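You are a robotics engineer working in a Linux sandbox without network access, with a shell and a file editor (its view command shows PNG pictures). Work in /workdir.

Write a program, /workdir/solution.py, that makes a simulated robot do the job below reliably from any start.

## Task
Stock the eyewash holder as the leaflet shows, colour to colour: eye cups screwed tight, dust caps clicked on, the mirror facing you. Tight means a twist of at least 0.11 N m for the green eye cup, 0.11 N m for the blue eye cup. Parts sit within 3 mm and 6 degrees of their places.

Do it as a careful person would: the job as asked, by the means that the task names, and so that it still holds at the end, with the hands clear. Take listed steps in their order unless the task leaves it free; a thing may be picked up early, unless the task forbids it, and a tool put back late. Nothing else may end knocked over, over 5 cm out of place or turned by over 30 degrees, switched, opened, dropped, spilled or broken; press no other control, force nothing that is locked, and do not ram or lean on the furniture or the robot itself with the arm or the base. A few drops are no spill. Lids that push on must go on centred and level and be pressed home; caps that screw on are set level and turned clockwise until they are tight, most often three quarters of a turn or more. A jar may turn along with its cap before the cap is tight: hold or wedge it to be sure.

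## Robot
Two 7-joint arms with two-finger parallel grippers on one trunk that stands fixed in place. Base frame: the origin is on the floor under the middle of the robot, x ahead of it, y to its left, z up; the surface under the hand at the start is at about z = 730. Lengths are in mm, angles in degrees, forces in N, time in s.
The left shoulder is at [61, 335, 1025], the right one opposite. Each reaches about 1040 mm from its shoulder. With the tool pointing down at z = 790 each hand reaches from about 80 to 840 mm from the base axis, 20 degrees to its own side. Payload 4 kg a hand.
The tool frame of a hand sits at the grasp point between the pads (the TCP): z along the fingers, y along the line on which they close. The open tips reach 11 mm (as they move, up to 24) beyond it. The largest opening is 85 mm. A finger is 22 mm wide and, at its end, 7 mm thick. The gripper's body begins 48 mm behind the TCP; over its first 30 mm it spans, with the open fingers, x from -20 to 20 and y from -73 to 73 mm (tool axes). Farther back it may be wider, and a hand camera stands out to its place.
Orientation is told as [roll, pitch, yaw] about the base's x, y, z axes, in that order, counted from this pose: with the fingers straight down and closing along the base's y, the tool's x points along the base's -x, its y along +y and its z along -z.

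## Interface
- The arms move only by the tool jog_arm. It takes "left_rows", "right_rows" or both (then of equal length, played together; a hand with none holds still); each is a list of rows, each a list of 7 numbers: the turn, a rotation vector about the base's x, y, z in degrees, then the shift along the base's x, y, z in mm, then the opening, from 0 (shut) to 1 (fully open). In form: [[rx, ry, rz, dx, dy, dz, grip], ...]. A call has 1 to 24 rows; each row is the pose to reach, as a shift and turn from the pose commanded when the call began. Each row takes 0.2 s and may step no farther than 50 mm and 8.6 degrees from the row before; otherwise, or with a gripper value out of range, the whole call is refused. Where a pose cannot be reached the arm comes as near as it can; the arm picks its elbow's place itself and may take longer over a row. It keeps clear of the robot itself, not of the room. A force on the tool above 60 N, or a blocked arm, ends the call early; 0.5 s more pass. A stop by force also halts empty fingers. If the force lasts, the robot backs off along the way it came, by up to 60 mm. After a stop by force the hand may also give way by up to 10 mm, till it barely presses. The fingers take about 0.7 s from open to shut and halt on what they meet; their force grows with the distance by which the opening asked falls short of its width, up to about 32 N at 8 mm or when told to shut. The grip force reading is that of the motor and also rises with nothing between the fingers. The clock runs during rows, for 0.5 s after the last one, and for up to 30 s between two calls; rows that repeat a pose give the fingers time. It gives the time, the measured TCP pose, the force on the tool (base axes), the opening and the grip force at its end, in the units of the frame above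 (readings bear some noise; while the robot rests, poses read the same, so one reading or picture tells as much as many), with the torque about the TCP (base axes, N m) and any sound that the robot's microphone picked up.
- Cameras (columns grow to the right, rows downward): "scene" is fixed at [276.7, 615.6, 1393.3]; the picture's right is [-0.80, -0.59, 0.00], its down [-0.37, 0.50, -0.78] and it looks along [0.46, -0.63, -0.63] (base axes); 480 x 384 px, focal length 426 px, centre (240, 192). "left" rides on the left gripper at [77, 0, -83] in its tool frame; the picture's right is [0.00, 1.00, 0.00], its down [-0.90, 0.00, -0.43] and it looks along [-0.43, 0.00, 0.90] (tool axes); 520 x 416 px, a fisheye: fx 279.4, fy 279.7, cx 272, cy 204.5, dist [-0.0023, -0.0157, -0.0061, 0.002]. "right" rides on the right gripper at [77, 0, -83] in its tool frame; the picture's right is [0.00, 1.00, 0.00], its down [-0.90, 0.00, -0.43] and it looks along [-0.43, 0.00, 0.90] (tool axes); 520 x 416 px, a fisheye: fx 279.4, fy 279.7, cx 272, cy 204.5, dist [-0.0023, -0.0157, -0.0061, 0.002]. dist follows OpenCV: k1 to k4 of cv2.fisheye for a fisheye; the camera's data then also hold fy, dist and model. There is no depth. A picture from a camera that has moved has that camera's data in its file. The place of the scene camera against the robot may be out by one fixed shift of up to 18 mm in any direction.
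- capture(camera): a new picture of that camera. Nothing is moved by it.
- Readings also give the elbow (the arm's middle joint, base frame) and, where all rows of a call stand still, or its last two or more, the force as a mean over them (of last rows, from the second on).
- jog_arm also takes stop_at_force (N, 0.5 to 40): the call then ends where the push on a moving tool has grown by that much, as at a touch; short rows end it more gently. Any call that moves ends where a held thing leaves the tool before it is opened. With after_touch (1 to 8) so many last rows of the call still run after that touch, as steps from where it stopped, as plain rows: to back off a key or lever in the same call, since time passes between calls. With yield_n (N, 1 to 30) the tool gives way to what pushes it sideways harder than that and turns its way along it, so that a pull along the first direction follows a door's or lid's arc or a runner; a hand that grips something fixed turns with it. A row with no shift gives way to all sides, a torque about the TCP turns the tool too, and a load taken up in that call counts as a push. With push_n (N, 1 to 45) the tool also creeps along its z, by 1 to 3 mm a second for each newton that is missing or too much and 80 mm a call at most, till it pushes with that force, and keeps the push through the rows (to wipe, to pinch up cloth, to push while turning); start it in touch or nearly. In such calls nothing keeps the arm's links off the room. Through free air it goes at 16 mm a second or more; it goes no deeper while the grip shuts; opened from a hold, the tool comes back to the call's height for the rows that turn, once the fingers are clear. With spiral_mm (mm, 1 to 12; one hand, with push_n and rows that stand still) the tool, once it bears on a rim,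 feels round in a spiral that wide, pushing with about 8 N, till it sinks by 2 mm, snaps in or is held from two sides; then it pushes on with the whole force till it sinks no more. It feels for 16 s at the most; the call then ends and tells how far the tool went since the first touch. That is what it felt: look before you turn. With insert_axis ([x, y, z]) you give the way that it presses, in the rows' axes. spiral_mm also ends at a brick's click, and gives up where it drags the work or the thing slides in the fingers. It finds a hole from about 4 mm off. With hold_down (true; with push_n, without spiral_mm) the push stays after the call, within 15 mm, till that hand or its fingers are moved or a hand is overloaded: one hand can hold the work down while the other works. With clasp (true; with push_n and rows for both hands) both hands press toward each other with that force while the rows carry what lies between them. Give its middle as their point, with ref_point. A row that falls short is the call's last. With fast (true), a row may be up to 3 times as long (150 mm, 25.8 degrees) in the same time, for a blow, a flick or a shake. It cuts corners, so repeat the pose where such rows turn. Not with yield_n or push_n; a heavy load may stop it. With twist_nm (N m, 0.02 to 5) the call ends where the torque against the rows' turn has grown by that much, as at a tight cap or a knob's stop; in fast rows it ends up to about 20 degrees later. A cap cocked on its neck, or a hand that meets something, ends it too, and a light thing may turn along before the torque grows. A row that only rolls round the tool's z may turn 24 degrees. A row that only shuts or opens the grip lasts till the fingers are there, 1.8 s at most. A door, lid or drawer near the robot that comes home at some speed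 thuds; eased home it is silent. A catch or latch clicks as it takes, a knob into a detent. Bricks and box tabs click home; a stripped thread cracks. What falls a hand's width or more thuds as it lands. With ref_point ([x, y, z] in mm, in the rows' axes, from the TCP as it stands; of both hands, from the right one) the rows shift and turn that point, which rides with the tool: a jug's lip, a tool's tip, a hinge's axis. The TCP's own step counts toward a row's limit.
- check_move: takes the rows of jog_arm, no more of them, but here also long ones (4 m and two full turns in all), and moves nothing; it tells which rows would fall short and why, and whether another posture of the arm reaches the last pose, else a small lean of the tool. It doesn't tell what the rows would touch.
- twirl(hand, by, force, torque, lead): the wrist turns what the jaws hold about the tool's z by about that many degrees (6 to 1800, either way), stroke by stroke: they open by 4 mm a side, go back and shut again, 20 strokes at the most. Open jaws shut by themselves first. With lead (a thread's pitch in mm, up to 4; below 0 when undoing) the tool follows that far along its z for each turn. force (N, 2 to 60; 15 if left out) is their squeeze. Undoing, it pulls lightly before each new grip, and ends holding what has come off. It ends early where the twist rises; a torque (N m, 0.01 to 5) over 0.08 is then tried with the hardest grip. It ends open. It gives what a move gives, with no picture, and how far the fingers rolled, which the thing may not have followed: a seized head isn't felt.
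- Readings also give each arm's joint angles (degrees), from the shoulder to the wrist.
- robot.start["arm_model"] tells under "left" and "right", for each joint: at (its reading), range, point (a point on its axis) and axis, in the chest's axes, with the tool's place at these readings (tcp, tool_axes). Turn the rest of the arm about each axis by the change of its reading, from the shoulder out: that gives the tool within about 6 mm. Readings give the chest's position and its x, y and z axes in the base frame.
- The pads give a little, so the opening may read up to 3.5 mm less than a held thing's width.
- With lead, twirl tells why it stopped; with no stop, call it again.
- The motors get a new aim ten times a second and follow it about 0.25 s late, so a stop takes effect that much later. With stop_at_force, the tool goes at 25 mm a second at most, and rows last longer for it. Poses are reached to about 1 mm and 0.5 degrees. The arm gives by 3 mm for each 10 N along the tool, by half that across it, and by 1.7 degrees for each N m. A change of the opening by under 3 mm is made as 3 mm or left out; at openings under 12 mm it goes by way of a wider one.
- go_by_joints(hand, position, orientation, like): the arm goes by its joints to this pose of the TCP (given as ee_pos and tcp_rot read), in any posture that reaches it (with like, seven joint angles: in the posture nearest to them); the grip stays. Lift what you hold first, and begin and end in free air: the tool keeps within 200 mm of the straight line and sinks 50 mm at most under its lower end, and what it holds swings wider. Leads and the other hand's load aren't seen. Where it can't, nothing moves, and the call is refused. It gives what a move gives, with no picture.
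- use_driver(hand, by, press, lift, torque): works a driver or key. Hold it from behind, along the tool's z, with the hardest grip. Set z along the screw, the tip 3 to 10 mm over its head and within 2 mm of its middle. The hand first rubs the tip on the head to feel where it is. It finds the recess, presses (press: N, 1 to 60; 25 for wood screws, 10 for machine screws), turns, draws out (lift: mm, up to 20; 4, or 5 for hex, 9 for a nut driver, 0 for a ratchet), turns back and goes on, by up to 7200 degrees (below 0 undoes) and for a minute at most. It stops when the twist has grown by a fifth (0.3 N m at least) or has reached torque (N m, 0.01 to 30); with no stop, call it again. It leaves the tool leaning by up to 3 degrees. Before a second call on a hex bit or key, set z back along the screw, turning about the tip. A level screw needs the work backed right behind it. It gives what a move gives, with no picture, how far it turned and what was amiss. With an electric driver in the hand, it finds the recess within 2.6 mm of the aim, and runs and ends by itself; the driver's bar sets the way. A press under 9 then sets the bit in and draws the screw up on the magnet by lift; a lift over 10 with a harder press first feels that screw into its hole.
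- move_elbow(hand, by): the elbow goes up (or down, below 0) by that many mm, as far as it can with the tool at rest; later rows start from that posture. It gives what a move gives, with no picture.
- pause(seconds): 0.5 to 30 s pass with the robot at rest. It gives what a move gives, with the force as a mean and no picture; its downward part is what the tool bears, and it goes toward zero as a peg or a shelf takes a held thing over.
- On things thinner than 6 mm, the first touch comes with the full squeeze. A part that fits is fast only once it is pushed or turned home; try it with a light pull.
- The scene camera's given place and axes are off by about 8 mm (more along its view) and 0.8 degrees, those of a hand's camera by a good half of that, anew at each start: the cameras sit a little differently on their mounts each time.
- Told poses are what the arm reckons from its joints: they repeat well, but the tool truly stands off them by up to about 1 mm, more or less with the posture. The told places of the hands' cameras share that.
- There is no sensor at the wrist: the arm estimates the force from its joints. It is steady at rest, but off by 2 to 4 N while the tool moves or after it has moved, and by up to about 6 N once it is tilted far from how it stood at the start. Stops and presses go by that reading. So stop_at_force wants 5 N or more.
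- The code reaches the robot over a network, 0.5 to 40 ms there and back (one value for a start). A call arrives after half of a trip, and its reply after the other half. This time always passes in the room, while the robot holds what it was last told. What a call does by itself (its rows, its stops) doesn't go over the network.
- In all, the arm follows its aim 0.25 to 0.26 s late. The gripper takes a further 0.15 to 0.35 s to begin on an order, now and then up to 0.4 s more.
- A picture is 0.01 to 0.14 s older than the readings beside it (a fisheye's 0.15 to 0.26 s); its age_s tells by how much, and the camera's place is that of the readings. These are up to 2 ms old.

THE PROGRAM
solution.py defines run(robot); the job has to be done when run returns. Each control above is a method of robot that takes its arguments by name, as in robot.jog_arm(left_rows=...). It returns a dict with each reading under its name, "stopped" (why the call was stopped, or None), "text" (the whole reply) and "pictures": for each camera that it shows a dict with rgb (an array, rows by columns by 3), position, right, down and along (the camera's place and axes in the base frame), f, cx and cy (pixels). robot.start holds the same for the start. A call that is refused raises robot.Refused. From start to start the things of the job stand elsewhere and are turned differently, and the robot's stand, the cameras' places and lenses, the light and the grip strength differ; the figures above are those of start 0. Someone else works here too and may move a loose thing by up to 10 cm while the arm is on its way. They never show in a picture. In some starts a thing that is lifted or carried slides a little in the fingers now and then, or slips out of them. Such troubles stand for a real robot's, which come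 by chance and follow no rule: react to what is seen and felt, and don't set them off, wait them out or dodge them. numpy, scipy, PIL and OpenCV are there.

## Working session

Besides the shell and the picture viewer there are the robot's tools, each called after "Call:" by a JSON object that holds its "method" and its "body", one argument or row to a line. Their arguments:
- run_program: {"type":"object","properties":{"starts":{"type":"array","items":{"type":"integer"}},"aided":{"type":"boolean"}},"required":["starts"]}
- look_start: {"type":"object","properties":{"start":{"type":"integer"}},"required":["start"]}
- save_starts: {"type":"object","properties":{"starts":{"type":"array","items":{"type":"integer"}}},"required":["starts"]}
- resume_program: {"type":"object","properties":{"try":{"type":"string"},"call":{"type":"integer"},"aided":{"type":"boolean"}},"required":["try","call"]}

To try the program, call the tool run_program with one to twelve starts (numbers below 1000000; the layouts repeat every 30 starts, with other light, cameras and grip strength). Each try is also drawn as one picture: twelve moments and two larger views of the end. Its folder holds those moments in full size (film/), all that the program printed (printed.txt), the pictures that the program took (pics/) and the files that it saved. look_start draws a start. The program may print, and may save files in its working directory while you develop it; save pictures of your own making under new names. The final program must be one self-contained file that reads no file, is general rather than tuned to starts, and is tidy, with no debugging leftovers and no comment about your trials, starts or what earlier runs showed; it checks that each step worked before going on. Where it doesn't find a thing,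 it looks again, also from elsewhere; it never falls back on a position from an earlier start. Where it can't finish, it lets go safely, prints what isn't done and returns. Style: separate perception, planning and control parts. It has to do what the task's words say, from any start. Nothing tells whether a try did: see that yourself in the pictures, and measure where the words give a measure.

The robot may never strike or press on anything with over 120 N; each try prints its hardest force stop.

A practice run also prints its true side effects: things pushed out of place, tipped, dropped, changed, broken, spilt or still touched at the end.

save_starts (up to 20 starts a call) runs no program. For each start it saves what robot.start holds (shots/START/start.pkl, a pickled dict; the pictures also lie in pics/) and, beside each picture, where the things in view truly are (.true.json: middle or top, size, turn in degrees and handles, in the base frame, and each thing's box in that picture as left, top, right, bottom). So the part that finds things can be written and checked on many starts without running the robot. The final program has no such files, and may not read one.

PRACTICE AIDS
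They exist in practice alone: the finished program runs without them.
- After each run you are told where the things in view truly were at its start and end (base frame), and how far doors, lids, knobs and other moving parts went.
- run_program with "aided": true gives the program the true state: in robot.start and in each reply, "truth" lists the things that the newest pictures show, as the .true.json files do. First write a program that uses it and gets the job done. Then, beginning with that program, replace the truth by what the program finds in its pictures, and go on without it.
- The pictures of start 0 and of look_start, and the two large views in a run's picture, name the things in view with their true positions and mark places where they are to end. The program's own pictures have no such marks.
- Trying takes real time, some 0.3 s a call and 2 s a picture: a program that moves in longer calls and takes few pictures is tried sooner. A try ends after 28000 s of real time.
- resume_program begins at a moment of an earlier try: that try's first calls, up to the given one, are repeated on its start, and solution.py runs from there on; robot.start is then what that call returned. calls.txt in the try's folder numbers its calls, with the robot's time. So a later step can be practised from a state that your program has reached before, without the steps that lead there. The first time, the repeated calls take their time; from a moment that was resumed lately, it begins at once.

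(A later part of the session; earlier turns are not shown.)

```bash
cd /workdir && cat src/d_planning.py
```

```text
# ======================================================================================
# Planning
# ======================================================================================

@dataclass(frozen=True)
class Handling:
    """How a kind of thing is held and put in.

    The fingers close on `width`, reach down to `tips` above its foot, and have its middle line `inset`
    behind their ends.  `bearings` are the hand's headings against the thing's length (None: any).
    `lift` frees it from where it stands, and `depth` is how far it goes into its seat.
    """
    width: float
    tips: float
    inset: float
    opening: int
    release: int
    pitches: tuple
    bearings: tuple = None
    lift: float = 20.0
    depth: float = 0.0

    def pose(self, foot, heading, pitch):
        """The pose in which the hand holds a thing whose foot is at a point."""
        lean = math.radians(abs(pitch))
        height = self.tips + self.inset * math.cos(lean) + FINGER_WIDTH / 2 * math.sin(lean)
        return Pose(foot + UP * height, heading, pitch).backed(fingertip(self.width) - self.inset)


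ALONG = (0, 180)
HANDLING = {
    HOLDER: Handling(8, 81, 15, 34, 34, (0, 15, -15, 25, -25), ALONG, lift=8),
    MIRROR: Handling(6, 106, 6, 26, 18, (0, 12, -12, 24, -24), ALONG, lift=32, depth=RAIL_RIM - HOLDER_FLOOR),
    PACK: Handling(48, 36, 14, 64, 58, (35, 42, 28, 50, 20), (90,), depth=POCKET_RIM - HOLDER_FLOOR),
    **{kind: Handling(52, 61, 19, 74, 66, (30, 40, 20, 50), depth=WELL_RIM - HOLDER_FLOOR)
       for kind in BOTTLES.values()},
    **{kind: Handling(35.6, 17, 0, 54, 48, (0,)) for kind in CUPS.values()},
    **{kind: Handling(42, 3, 0, 56, 54, (0,), depth=7) for kind in CAPS.values()},
    **{kind: Handling(18, 45, 12, 30, 26, (25, 18, 32, 10, 40), (90, 75, 105, 60, 120, 45, 135),
                      depth=SOCKET_RIM - HOLDER_FLOOR) for kind in PODS.values()}}

NECK_TOP, THREAD_LENGTH, CAP_OVER_CUP = 122.0, 6.0, 32.5
LOOKING_HEIGHT = TABLE + 160


@dataclass(frozen=True, eq=False)
class Slot:
    """Where a part belongs: its seat in the holder's frame, and the slot that it sits on, if any."""
    name: str
    kind: Kind
    seat: Frame
    base: "Slot" = None


def leaflet():
    """The slots in the order in which the leaflet fills them."""
    def slot(kind, x, y, z=HOLDER_FLOOR, base=None, number=""):
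        return Slot(f"{kind.name} {number}".strip(), kind, Frame.upright(x, y, z), base)
    cup_foot = HOLDER_FLOOR + NECK_TOP - THREAD_LENGTH
    bottles = [slot(BOTTLES[colour], *at) for colour, at in WELLS.items()]
    cups = [slot(CUPS[colour], *at, cup_foot, base) for (colour, at), base in zip(WELLS.items(), bottles)]
    caps = [slot(CAPS[colour], *at, cup_foot + CAP_OVER_CUP, base) for (colour, at), base in zip(WELLS.items(), cups)]
    pods = [slot(PODS[colour], *at, number=i + 1) for colour, row in SOCKETS.items() for i, at in enumerate(row)]
    packs = [slot(PACK, *at, number=i + 1) for i, at in enumerate(POCKETS)]
    return [*bottles, *cups, *caps, slot(MIRROR, *RAILS), *pods, *packs]


def home(hand):
    return Pose(vec(520, 330 * SIDE[hand], 1050), 0, 15)


def survey_poses(hand):
    """Poses from which a hand's camera sees its half of the table."""
    side = SIDE[hand]
    return [Pose(vec(580, 50 * side, 1040), 0, 20), Pose(vec(690, 270 * side, 1020), 0, 32), home(hand)]


def further_poses(hand):
    side = SIDE[hand]
    return [Pose(vec(470, 200 * side, 1000), 0, 10), Pose(vec(740, 100 * side, 1000), 0, 40),
            Pose(vec(720, 430 * side, 1000), 0, 35), Pose(vec(600, 380 * side, 980), 0, 15)]


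def camera_at(eye, heading, pitch):
    """The pose that puts the hand's camera at a point."""
    pose = Pose(np.zeros(3), heading, pitch)
    return pose.at(eye - pose.axes @ CAMERA_IN_TOOL)


def within_range(hand, heading):
    """The same heading, counted so that the wrist can turn there."""
    middle = -30 * SIDE[hand]
    return middle + wrap(heading - middle)


def strain(hand, pose):
    """0 for an easy pose, up to 1 at a joint's limit, and infinite beyond."""
    joints = arm_joints(hand, pose)
    if joints is None or abs(pose.heading + 30 * SIDE[hand]) > 150:
        return math.inf
    margin = min(joints[3] - 8, 2 * (142 - joints[3]), 114 - joints[5], joints[5] - 8, 170 - abs(joints[4]),
                 170 - abs(joints[6]))
    return math.inf if margin < 0 else max(0.0, 1 - margin / 20)


def drawn_in(hand, pose):
    """The pose, moved toward or away from the shoulder as far as it takes to be reached with ease."""
    outward = unit((pose.position - shoulder(hand)) * [1, 1, 0])
    options = [pose.shifted(outward * shift) for shift in (0, -15, 15, -30, 30, -50, 50, -80, 80, -120)]
    return next((option for option in options if strain(hand, option) < 0.7), pose)


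@dataclass(frozen=True, eq=False)
class Load:
    """A thing in the hand, with its place in the tool frame."""
    kind: Kind
    grip: Frame

    @staticmethod
    def taken(part, tool, bearing):
        """An upright part as it sits between the fingers once they have closed on it."""
        up = UP @ tool.axes
        axes = Pose(tool.origin, bearing, math.degrees(math.atan2(up[0], -up[2]))).axes.T
        return Load(part.kind, Frame(tool.into(part.frame.origin) * [1, 0, 1], axes))

    def thing(self, tool):
        return Thing(self.kind, tool @ self.grip)

    def pose_for(self, foot, heading):
        """The pose of the hand that stands the thing upright with its foot at a point."""
        up = self.grip.axes[:, 2]
        pose = Pose(foot, heading, math.degrees(math.atan2(up[0], -up[2])))
        return pose.shifted(-pose.axes @ self.grip.origin)


@lru_cache(maxsize=None)
def hand_points(opening):
    near, far = gripper(opening).skin(4.0)[0], gripper(opening).skin(10.0)[0]
    return np.vstack([near[near[:, 2] > -60], far[far[:, 2] <= -60]])


def clearance(pose, opening, things, load=None, limit=15.0):
    """The gap between the hand with its load and the things, up to a limit."""
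    points = hand_points(int(round(opening)))
    if load:
        points = np.vstack([points, load.grip.out(load.kind.skin(5.0)[0])])
    points = pose.frame.out(points)
    limit = min(limit, points[:, 2].min() - TABLE + 6)
    for thing in things:
        low = points[points[:, 2] < thing.top + limit]
        if len(low):
            limit = thing.kind.distance(thing.frame.into(low), limit)
    return limit


def passable(hand, poses, opening, things, load, margin):
    """Whether the straight lines between some poses stay within reach and keep a margin."""
    for start, end in zip(poses, poses[1:]):
        distance, angle = start.gap(end)
        shares = np.linspace(0, 1, 2 + int(distance / 14 + angle / 8))[1:]
        steps = [start.toward(end, share) for share in shares]
        if any(strain(hand, step) > 1 for step in steps[:-1]) or any(
                clearance(step, opening, things, load, margin) < margin for step in steps):
            return False
    return True


def route(hand, start, end, opening, things, load=None):
    """Poses that lead from start to end over the things, no higher than it takes."""
    room = [clearance(pose, opening, things, load) - 2 for pose in (start, end)]
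    if passable(hand, [start, end], opening, things, load, 15):
        return [end]
    lowest = min(start.position[2], end.position[2])
    for margin, height in itertools.product((18, 8), np.arange(lowest, 1060, 15)):
        up, down = (pose.raised(max(0, height - pose.position[2])) for pose in (start, end))
        up, down = drawn_in(hand, up), drawn_in(hand, down)
        middle = drawn_in(hand, up.toward(down, 0.5))
        across = [up, down] if np.allclose(middle.position, up.toward(down, 0.5).position) else [up, middle, down]
        if (max(strain(hand, up), strain(hand, down)) <= 1
                and min(clearance(pose, opening, things, load, margin) for pose in across) >= margin
                and passable(hand, across, opening, things, load, margin)
                and passable(hand, [start, up], opening, things, load, min(8, room[0]))
                and passable(hand, [down, end], opening, things, load, min(8, room[1]))):
            poses = [start, *across, end]
            return [b for a, b in zip(poses, poses[1:]) if sum(a.gap(b)) > 0.5 or b is end]
    raise Trouble(f"the {hand} hand finds no clear way")


def grasp_cost(hand, pose, opening, things, rise):
    """How tight and how strained it is to come down to a pose from `rise` above it."""
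    effort = max(strain(hand, pose), strain(hand, pose.raised(rise)))
    if effort > 1:
        return math.inf
    gap = 12.0
    for height in (0, 20, 45):
        gap = clearance(pose.raised(height), opening, things, limit=gap)
    return math.inf if gap < 0.5 else 4 * effort + 24 / gap


@dataclass(frozen=True)
class Transfer:
    """The way to move a part: by which hand, at what pitch, and the bearings for taking and for putting."""
    hand: str
    pitch: float
    take: float
    put: float
    cost: float

    def grasp(self, part):
        heading = within_range(self.hand, part.frame.yaw + self.take)
        return HANDLING[part.kind].pose(part.frame.origin, heading, self.pitch)


def plan_transfer(hand, part, seat, things):
    """The easiest way for a hand to bring a part to a seat, or None."""
    handling = HANDLING[part.kind]

    def cost(frame, bearing, pitch, opening, rise):
        pose = handling.pose(frame.origin, within_range(hand, frame.yaw + bearing), pitch)
        return grasp_cost(hand, pose, opening, things, rise) + abs(pose.heading + 20 * SIDE[hand]) / 200

    best = None
    for rank, pitch in enumerate(handling.pitches):
        bearings = handling.bearings or range(0, 360, 15)
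        put = {b: cost(seat, b, pitch, handling.release, handling.depth + 25) for b in bearings}
        take = {b: cost(part.frame, b, pitch, handling.opening, 16) for b in bearings}
        pairs = zip(bearings, bearings) if handling.bearings else [(min(take, key=take.get), min(put, key=put.get))]
        for a, b in pairs:
            total = take[a] + put[b] + 0.4 * rank
            if total < (best.cost if best else math.inf):
                best = Transfer(hand, pitch, a, b, total)
    return best


def choose_part(parts, seat, things):
    """The part to take for a seat, and how.  The hand on its own side is preferred."""
    options = []
    for part in parts:
        others = [thing for thing in things if thing is not part]
        for hand in sorted(SIDE, key=lambda name: -SIDE[name] * part.frame.origin[1]):
            transfer = plan_transfer(hand, part, seat, others)
            if transfer:
                options.append((transfer.cost + np.linalg.norm(part.frame.origin - seat.origin) / 40, part, transfer))
                break
    if not options:
        raise Trouble("no hand can bring it to its place")
    return min(options, key=lambda option: option[0])[1:]


def steadying_pose(hand, bottle):
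    """The pose in which a hand holds a bottle from the front, under the hand that turns its cup."""
    return Pose(bottle.frame.origin + UP * 72, -25 * SIDE[hand], 58, -180 * SIDE[hand])


def calibration_poses(hand, holder):
    """Poses that show a hand's camera the holder's sockets from four sides and from above."""
    sockets, side, poses = holder.frame.out(vec(0, -25, SOCKET_RIM)), SIDE[hand], []
    for heading, pitches in ((0, (35, 45, 25)), (50 * side, (20, 30, 10)), (-45 * side, (10, 20, 35)),
                             (-90 * side, (25, 35, 10, 45)), (-140 * side, (0, 10, -10))):
        for pitch in pitches:
            sight = Pose(sockets, heading, pitch).axes @ CAMERA_AXIS
            pose = camera_at(sockets - 235 * sight, heading, pitch)
            pose = pose.raised(max(0.0, LOOKING_HEIGHT + 15 - pose.position[2]))
            eye = pose.frame.out(CAMERA_IN_TOOL)
            hidden = holder.depth(eye, unit(sockets - eye)[None])[0] < np.linalg.norm(sockets - eye) - 30
            if strain(hand, pose) < 0.7 and not hidden:
                poses.append(pose)
                break
    return poses


def footprint_gaps(places, obstacles):
    """For each place of the holder (x, y, yaw): its gap to some points on the table."""
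    turn = np.radians(places[:, 2:])
    x, y = obstacles[:, 0] - places[:, :1], obstacles[:, 1] - places[:, 1:2]
    beyond = np.abs([x * np.cos(turn) + y * np.sin(turn), y * np.cos(turn) - x * np.sin(turn)])
    return (beyond - HOLDER.high[:2, None, None]).max(0).min(1)


def plan_holder_move(holder, trays, loose):
    """How to bring the holder between the trays, facing the robot: a hand and its poses.

    Gives None if it stands well already.
    """
    handling, here = HANDLING[HOLDER], vec(*holder.frame.origin[:2], holder.frame.yaw)
    obstacles = np.vstack([thing.frame.out(thing.kind.skin(14.0)[0]) for thing in (*trays, *loose)])
    obstacles = np.unique(np.round(obstacles[:, :2] / 5), axis=0) * 5
    front = min(tray.frame.origin[0] for tray in trays) - TRAY.high[1]
    wanted = vec(max(580, front + 40), np.mean([tray.frame.origin[1] for tray in trays]) / 2, -90)
    goals = wanted + level_grid((-20, 41), (-100, 101), 10.0, 0.0).reshape(-1, 3)
    merits = np.minimum(footprint_gaps(goals, obstacles), 28) - np.linalg.norm(goals - wanted, axis=1) / 5
    goal = goals[merits.argmax()]
    if np.linalg.norm((here - goal)[:2]) < 25 and abs(wrap(here[2] + 90)) < 6:
        return None

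    def gap(path):
        places = np.vstack([np.linspace(a, b, 2 + int(np.abs(b - a).max() / 8)) for a, b in zip(path, path[1:])])
        gaps = footprint_gaps(places, obstacles)
        return 30.0 if gaps.min() > 30 else gaps.min() + 0.1 * np.minimum(gaps, 30).mean() - 3

    def carry(path):
        """The least strained way of holding the plate all along a path."""
        for pitch, hand, bearing in itertools.product(handling.pitches, SIDE, handling.bearings):
            turned = within_range(hand, here[2] + bearing) - here[2]
            way = [handling.pose(Frame.upright(x, y, TABLE, yaw).out(vec(0, np.mean(PLATE), 0)), yaw + turned, pitch)
                   for x, y, yaw in path]
            if all(strain(hand, pose.raised(40)) <= 1 for pose in way):
                effort = max(strain(hand, a.toward(b, share).raised(rise)) for a, b in zip(way, way[1:])
                             for share in np.linspace(0, 1, 7) for rise in (0, 40))
                yield 8 * effort + abs(pitch) / 8, hand, way

    short_way, paths = wrap(-90 - here[2]), []
    pivots = level_grid((goal[0] - 20, here[0] + 41), (goal[1] - 80, goal[1] + 81), 20.0, 0.0).reshape(-1, 3)
    for turn in (short_way, short_way - math.copysign(360, short_way)):
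        end = vec(*goal[:2], here[2] + turn)
        paths += [[here, end]] + [[here, vec(x, y, here[2]), vec(x, y, end[2]), end]
                                  for x, y, _ in (here, goal, *pivots)]
    gaps = [gap(path) for path in paths]
    costs = [np.linalg.norm(np.diff(path, axis=0), axis=1).sum() / 60 - room for path, room in zip(paths, gaps)]
    best = (math.inf, None, None)
    for i in np.argsort(costs):
        if gaps[i] > 2 and costs[i] < best[0] - 3:
            for effort, hand, way in sorted(carry(paths[i]), key=lambda option: option[0]):
                if costs[i] + effort < best[0] and passable(hand, way, handling.opening, loose, None, 8):
                    best = (costs[i] + effort, hand, way)
    if best[1] is None:
        raise Trouble("there is no room to turn the holder")
    return best[1:]
```

```bash
cd /workdir && cat src/e_control.py src/f_job.py
```

```text
# ======================================================================================
# Control
# ======================================================================================

FULL_OPENING = 85.0
ROWS_PER_CALL = 24
THREAD_PITCH = 3.0


class Link:
    """The robot together with its newest readings and what it has heard."""

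    def __init__(self, robot):
        self.robot = robot
        self.readings = robot.start
        self.sounds = []

    def call(self, tool, **arguments):
        try:
            self.readings = getattr(self.robot, tool)(**arguments)
        except self.robot.Refused as refusal:
            raise Trouble(f"{tool} was refused: {refusal}") from refusal
        if self.readings.get("heard"):
            self.sounds.append(str(self.readings["heard"]))
        return self.readings


class Hand:
    """One arm with its gripper and camera."""

    def __init__(self, link, name):
        self.link, self.name, self.side = link, name, SIDE[name]
        self.opening = min(FULL_OPENING, self.width)
        self.pose = Pose(self.frame.origin, spin=-180.0 * self.side)
        self.aim = self.frame
        self.camera = Camera()
        self.load = None

    def reading(self, key):
        return self.link.readings[f"{self.name}_{key}"]

    @property
    def width(self):
        return float(self.reading("grip_width"))

    @property
    def frame(self):
        turn = Rotation.from_euler("xyz", self.reading("tcp_rot"), degrees=True).as_matrix()
        return Frame(vec(*self.reading("ee_pos")), turn @ FINGERS_DOWN)

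    def look(self):
        self.link.call("pause", seconds=0.5)
        picture = self.link.robot.capture(camera=self.name)["pictures"][self.name]
        return View(picture, self.frame, self.width, self.camera)

    def grip(self, opening):
        self.opening = opening
        self._jog([self.aim])
        return self.width

    def move(self, *poses, step=45.0, opening=None):
        """Go through the poses in straight lines, slowing down at each."""
        if opening is not None:
            self.opening = opening
        stops = (self.pose,) + poses
        rows = [pose for a, b in zip(stops, stops[1:]) for pose in _eased(a, b, step)]
        for first in range(0, len(rows), ROWS_PER_CALL - 4):
            batch = rows[first:first + ROWS_PER_CALL - 4]
            stopped = self._jog([pose.frame for pose in batch])
            self.pose = batch[-1]
            if stopped:
                self._take_stock()
                raise Trouble(f"the {self.name} arm was stopped: {stopped}")
        self._arrive(poses[-1])

    def feel(self, pose, force=6.0):
        """Go slowly to a pose; tell whether something was touched on the way."""
        count = int(np.clip(math.ceil(self.pose.gap(pose)[0] / 5), 1, ROWS_PER_CALL))
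        rows = [self.pose.toward(pose, (i + 1) / count).frame for i in range(count)]
        touched = bool(self._jog(rows, stop_at_force=force))
        self.pose = pose
        if touched:
            self._take_stock()
        return touched

    def bring(self, point, target):
        """Correct the hand sideways until a point of its tool frame is over a target."""
        for _ in range(4):
            miss = (target - self.frame.out(point)) * [1, 1, 0]
            if np.linalg.norm(miss) < 0.3:
                return
            self.pose = self.pose.shifted(miss)
            self._jog([self.pose.frame] * 2)

    def press(self, force, enough):
        """Push down step by step until `enough` says so or the force is reached; then let up."""
        start = self.pose
        for _ in range(30):
            if enough() or self.reading("force")[2] > force:
                break
            self.pose = self.pose.raised(-3)
            if self._jog([self.pose.frame] * 2):
                self._take_stock()
                break
        self.move(start.raised(3), step=10)

    def screw(self, angle, torque):
        """Turn what is held along its thread; tell how far the fingers rolled and whether it got tight."""
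        reply = self.link.call("twirl", hand=self.name, by=angle, force=20, torque=torque,
                               lead=math.copysign(THREAD_PITCH, angle))
        self._take_stock()
        self.opening = self.width
        return abs(reply["fingers rolled"]), "torque" in (reply["stopped"] or "")

    def take_posture(self, pose):
        """Go to a pose by the joints, into the posture with the elbow up and out."""
        angles = Rotation.from_matrix(pose.axes @ FINGERS_DOWN).as_euler("xyz", degrees=True)
        self.link.call("go_by_joints", hand=self.name, position=pose.position.tolist(),
                       orientation=angles.tolist(), like=arm_joints(self.name, pose).tolist())
        self.pose, self.aim = pose, self.frame

    def _jog(self, frames, **options):
        grip = float(np.clip(self.opening / FULL_OPENING, 0, 1))
        rows = [[*turn_vector(f.axes @ self.aim.axes.T).tolist(), *(f.origin - self.aim.origin).tolist(), grip]
                for f in frames]
        reply = self.link.call("jog_arm", **{f"{self.name}_rows": rows}, **options)
        self.aim = frames[-1]
        return reply["stopped"]

    def _take_stock(self):
        """Go on from where the hand really is."""
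        self.aim = self.frame
        twist = (self.aim.axes @ self.pose.axes.T)
        heading = self.pose.heading + math.degrees(math.atan2(twist[1, 0], twist[0, 0]))
        self.pose = replace(self.pose, position=self.aim.origin, heading=within_range(self.name, heading))

    def _off_by(self, pose):
        here = self.frame
        return (np.linalg.norm(here.origin - pose.position),
                np.linalg.norm(turn_vector(here.axes @ pose.axes.T)))

    def _arrive(self, pose):
        distance, angle = self._off_by(pose)
        if distance > 4 or angle > 2:
            self._take_stock()
            raise Trouble(f"the {self.name} arm fell short by {distance:.0f} mm and {angle:.0f} degrees")


def _eased(start, end, step):
    """Poses one row apart from start to end, with a half step at either end."""
    distance, angle = start.gap(end)
    count = math.ceil(max(distance / step, angle / (8.0 * min(1.0, step / 30)), 1e-6))
    shares = [(i + 0.5) / count for i in range(count)] + [1.0]
    return [start.toward(end, share) for share in shares]


# ======================================================================================
# The job
# ======================================================================================

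ATTEMPTS = 3
CUP_TORQUE = 0.2
CAP_FORCE = 48.0


class Job:
    """Stocks the holder step by step, and checks each step before the next."""

    def __init__(self, robot):
        self.link = Link(robot)
        self.hands = {name: Hand(self.link, name) for name in SIDE}
        self.scene = Scene()
        self.slots = leaflet()
        self.finished = set()

    def run(self):
        """Do the job and return the names of what could not be done."""
        try:
            self.get_ready()
            self.persist("turning the holder", self.turn_holder)
            for slot in self.slots:
                if slot.base is None or slot.base in self.finished:
                    self.persist(slot.name, self.stock, slot)
        except Trouble as trouble:
            print(f"Cannot go on: {trouble}.")
        for hand in self.hands.values():
            self.let_go(hand)
        return [slot.name for slot in self.slots if slot not in self.finished]

    def persist(self, name, step, *arguments):
        """Try a step; after trouble, clear the hands, look at everything anew and try again."""
        for _ in range(ATTEMPTS):
            try:
                step(*arguments)
                return
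            except Trouble as trouble:
                print(f"{name}: {trouble}.")
                for hand in self.hands.values():
                    self.let_go(hand)
                self.survey()

    # ---- Getting about

    def other(self, hand):
        return self.hands["right" if hand.name == "left" else "left"]

    def go(self, hand, pose, opening=None):
        """Bring a hand to a pose by a clear way."""
        things = self.scene.things()
        things.append(Thing(gripper(int(self.other(hand).width)), self.other(hand).frame))
        width = hand.width if hand.load else max(hand.width, opening or 0)
        hand.move(*route(hand.name, hand.pose, pose, min(width, FULL_OPENING), things, hand.load), opening=opening)

    def park(self, hand):
        if sum(hand.pose.gap(home(hand.name))) > 1:
            self.go(hand, home(hand.name))

    def use(self, name):
        """A hand to work with, once the other one is out of the way."""
        self.park(self.other(self.hands[name]))
        return self.hands[name]

    def let_go(self, hand):
        """Put down what a hand may hold and bring it home."""
        try:
            if hand.load:
                self.set_down(hand)
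            self.park(hand)
        except Trouble as trouble:
            print(f"Clearing the {hand.name} hand: {trouble}.")
            hand.move(drawn_in(hand.name, hand.pose.raised(max(0.0, 1000 - hand.pose.position[2]))))
            hand.take_posture(home(hand.name))

    def set_down(self, hand):
        hand.load = None

    # ---- Finding things

    def look_from(self, name, poses):
        hand, views = self.use(name), []
        for pose in poses:
            self.go(hand, pose, FULL_OPENING)
            views.append(hand.look())
        return views

    def get_ready(self):
        """Take up the working posture, get to know the cameras, and find everything."""
        for hand in self.hands.values():
            hand.take_posture(home(hand.name))
        views = {name: self.look_from(name, survey_poses(name)) for name in SIDE}
        for name, hand in self.hands.items():
            hand.camera.grey = grey_from_table(views[name])
        if not self.scene.find_holder([*views["left"], *views["right"]]):
            self.look_further(self.scene.find_holder, [], "the holder")
        for name in reversed(SIDE):
            self.calibrate_camera(name)
        self.survey()

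    def calibrate_camera(self, name):
        camera = self.hands[name].camera
        for _ in range(ATTEMPTS):
            views, holders = [], []
            for pose in calibration_poses(name, self.scene.holder):
                view, = self.look_from(name, [pose])
                before = self.scene.holder.frame
                if self.scene.follow(view, self.scene.holder):
                    if np.linalg.norm(self.scene.holder.frame.origin - before.origin) > 22:
                        views, holders = [], []
                    views.append(view)
                    holders.append(replace(self.scene.holder))
            if len(views) >= 3:
                mount, frame, misfit = calibrate(views, holders)
                if misfit < 0.4:
                    camera.mount = mount
                    self.scene.put_holder(frame)
                    return
            self.scene.find_holder(self.look_from(name, survey_poses(name)))
        raise Trouble(f"the {name} camera could not be calibrated")

    def look_further(self, find, views, what):
        """Add views from other places until a search succeeds."""
        for name in SIDE:
            views = views + self.look_from(name, further_poses(name))
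            if find(views):
                return
        raise Trouble(f"{what} could not be found")

    def survey(self):
        """Find the holder, the trays and the parts that are still loose."""
        views = [view for name in SIDE for view in self.look_from(name, survey_poses(name))]
        self.scene.find_holder(views)
        if not self.scene.trays and not self.scene.find_trays(views):
            self.look_further(self.scene.find_trays, views, "the trays")
        wanted = Counter(slot.kind for slot in self.slots if slot not in self.scene.stocked)
        if not self.scene.find_parts(views, wanted):
            with suppress(Trouble):
                self.look_further(lambda more: self.scene.find_parts(more, wanted), views, "some parts")

    # ---- The steps

    def turn_holder(self):
        """Set the holder between the trays with its front toward the robot."""
        scene, handling = self.scene, HANDLING[HOLDER]
        for _ in range(ATTEMPTS + 1):
            plan = plan_holder_move(scene.holder, scene.trays, scene.loose)
            if plan is None:
                return
            hand, way = self.use(plan[0]), plan[1]
            self.go(hand, drawn_in(hand.name, way[0].raised(60)), handling.opening)
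            planned = scene.holder.frame
            if not scene.follow(hand.look(), scene.holder):
                raise Trouble("the holder is not where it was")
            change = scene.holder.frame @ planned.inverse()
            if np.linalg.norm(change.out(way[0].position) - way[0].position) > 4 or abs(change.yaw) > 3:
                continue
            hand.move(way[0].raised(36))
            if hand.feel(way[0]):
                hand.move(hand.pose.raised(40))
                raise Trouble("the fingers met something on the way to the back plate")
            self.close_on(hand, handling)
            load = Load(HOLDER, hand.frame.inverse() @ scene.holder.frame)
            try:
                hand.move(*(pose.raised(handling.lift + 6) for pose in way), step=15)
                hand.feel(way[-1].raised(-3), force=12)
            finally:
                carried = load.thing(hand.frame).frame
                scene.put_holder(Frame.upright(*carried.origin[:2], TABLE, carried.yaw))
                hand.grip(handling.release)
                hand.move(hand.pose.raised(40))
            view, = self.look_from(hand.name, calibration_poses(hand.name, scene.holder)[:1])
            if not scene.follow(view, scene.holder):
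                raise Trouble("the holder is not where it was set down")
        raise Trouble("the holder does not come to face the robot")

    def stock(self, slot):
        """Fill one slot."""
        if slot not in self.scene.stocked:
            hand, bearing = self.take(slot)
            self.put(hand, slot, bearing)
            if slot.kind in CUPS.values():
                self.screw_on(hand, slot)
            self.release(hand, slot)
        if slot.kind in CAPS.values():
            self.click_on(hand, slot)
        self.confirm(hand, slot)
        self.finished.add(slot)
        print(f"The {slot.name} is in place.")

    def seat(self, slot):
        """Where a slot's part has to go, by what was last seen of what it sits in or on."""
        if slot.base is None:
            return self.scene.holder.frame @ slot.seat
        return self.scene.stocked[slot.base].frame @ slot.base.seat.inverse() @ slot.seat

    def take(self, slot):
        """Pick up a part for a slot.  Gives the hand and the bearing at which to put it."""
        scene, handling = self.scene, HANDLING[slot.kind]
        parts = [part for part in scene.loose if part.kind is slot.kind]
        if not parts:
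            raise Trouble("none is to be seen")
        for _ in range(ATTEMPTS + 1):
            part, transfer = choose_part(parts, self.seat(slot), scene.things())
            hand, grasp, planned = self.use(transfer.hand), transfer.grasp(part), replace(part)
            self.go(hand, drawn_in(hand.name, grasp.raised(max(45, LOOKING_HEIGHT - grasp.position[2]))),
                    handling.opening)
            if not scene.follow_around(hand.look(), part):
                raise Trouble("it is not where it was")
            if part.apart(planned) < 8:
                break
        else:
            raise Trouble("it keeps moving")
        entry = slot.kind.height - handling.tips + 6
        self.go(hand, transfer.grasp(part).raised(entry))
        if hand.feel(transfer.grasp(part)):
            hand.move(hand.pose.raised(entry))
            raise Trouble("the fingers met something on the way down")
        seen = measure(hand.look(), part, scene.things(part, *scene.trays), span=3)
        if seen.merit > SEEN:
            part.frame = seen.frame
        hand.bring(np.zeros(3), transfer.grasp(part).position)
        tool = hand.frame
        self.close_on(hand, handling)
        hand.load = Load.taken(part, tool, transfer.take)
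        scene.loose.remove(part)
        hand.move(hand.pose.raised(handling.lift), step=10)
        return hand, transfer.put

    def close_on(self, hand, handling):
        width = hand.grip(0)
        if not -4.5 < width - handling.width < 2.5:
            hand.grip(handling.opening)
            hand.move(hand.pose.raised(45))
            raise Trouble(f"the fingers closed on {width:.0f} mm instead of {handling.width:.0f}")

    def look_while_holding(self, hand, slot):
        """Measure anew how the part sits in the hand, and where its seat is."""
        scene, view = self.scene, hand.look()
        if hand.width < HANDLING[slot.kind].width - 4.5:
            hand.load = None
            raise Trouble("it slipped out of the fingers")
        held = measure_in_hand(view, hand.load.thing(view.tool), [])
        if held.score > SEEN:
            hand.load = Load(slot.kind, view.tool.inverse() @ held.frame)
        hiding = [hand.load.thing(view.tool)]
        seen = scene.follow(view, scene.holder, hiding)
        if slot.base is not None:
            seen = scene.follow(view, scene.stocked[slot.base], hiding)
        return seen

    def put(self, hand, slot, bearing):
        """Bring the part in the hand into its seat."""
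        handling = HANDLING[slot.kind]
        rest = THREAD_LENGTH if slot.kind in CUPS.values() else 0.0

        def over_seat(height):
            seat = self.seat(slot)
            return hand.load.pose_for(seat.origin + UP * (rest + height), within_range(hand.name, seat.yaw + bearing))

        hover = handling.depth + (12 if slot.base is None else 25)
        self.go(hand, drawn_in(hand.name, over_seat(max(hover + 30, TABLE + 120 - self.seat(slot).origin[2]))))
        self.look_while_holding(hand, slot)
        for _ in range(ATTEMPTS + 1):
            self.go(hand, over_seat(hover))
            if not self.look_while_holding(hand, slot):
                raise Trouble("its place is not to be seen")
            hand.move(over_seat(handling.depth + 4), step=10)
            hand.bring(hand.load.grip.origin, self.seat(slot).origin)
            hand.feel(hand.pose.raised(-handling.depth - 10), force=7)
            short = hand.load.thing(hand.frame).frame.origin[2] - self.seat(slot).origin[2] - rest
            if short < 4:
                return
            hand.move(hand.pose.raised(hover - short), step=10)
        raise Trouble("it does not go in")

    def release(self, hand, slot):
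        handling = HANDLING[slot.kind]
        hand.grip(handling.release)
        hand.load = None
        self.scene.stocked[slot] = Thing(slot.kind, self.seat(slot))
        hand.move(hand.pose.raised(slot.kind.height - handling.tips + 25), step=15)

    def screw_on(self, hand, slot):
        """Turn the cup that rests on its bottle until it is tight, while the other hand holds the bottle."""
        helper = self.other(hand)
        hold = steadying_pose(helper.name, self.scene.stocked[slot.base])
        self.go(helper, hold.backed(75), 70)
        helper.move(hold, step=15)
        try:
            helper.grip(0)
            rolled, tight = hand.screw(1080, CUP_TORQUE)
            hand.grip(0)
            start = hand.pose
            fast = hand.feel(start.raised(12))
            hand.move(start, step=10)
        finally:
            helper.grip(70)
            helper.move(hold.backed(75), step=15)
        if not (tight and fast and rolled > 240):
            raise Trouble("it does not screw tight")

    def click_on(self, hand, slot):
        """Press the cap home with the shut fingertips."""
        top = self.scene.stocked[slot].frame.out(UP * slot.kind.height)
        hand.move(hand.pose.at(top + UP * (fingertip(0) + 8)), opening=0)
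        hand.grip(0)
        hand.feel(hand.pose.raised(-14))
        heard = len(self.link.sounds)
        hand.press(CAP_FORCE, lambda: len(self.link.sounds) > heard)
        hand.move(hand.pose.raised(25))

    def confirm(self, hand, slot):
        """See that the part is in its seat."""
        scene, view = self.scene, hand.look()
        scene.follow(view, scene.holder)
        thing = scene.stocked[slot]
        seen = measure(view, thing, scene.things(thing, *scene.trays), span=3)
        if seen.merit > SEEN and seen.apart(thing) < 3:
            thing.frame = seen.frame


def run(robot):
    missing = Job(robot).run()
    print("Not done: " + ", ".join(missing) if missing else "The holder is stocked.")
```

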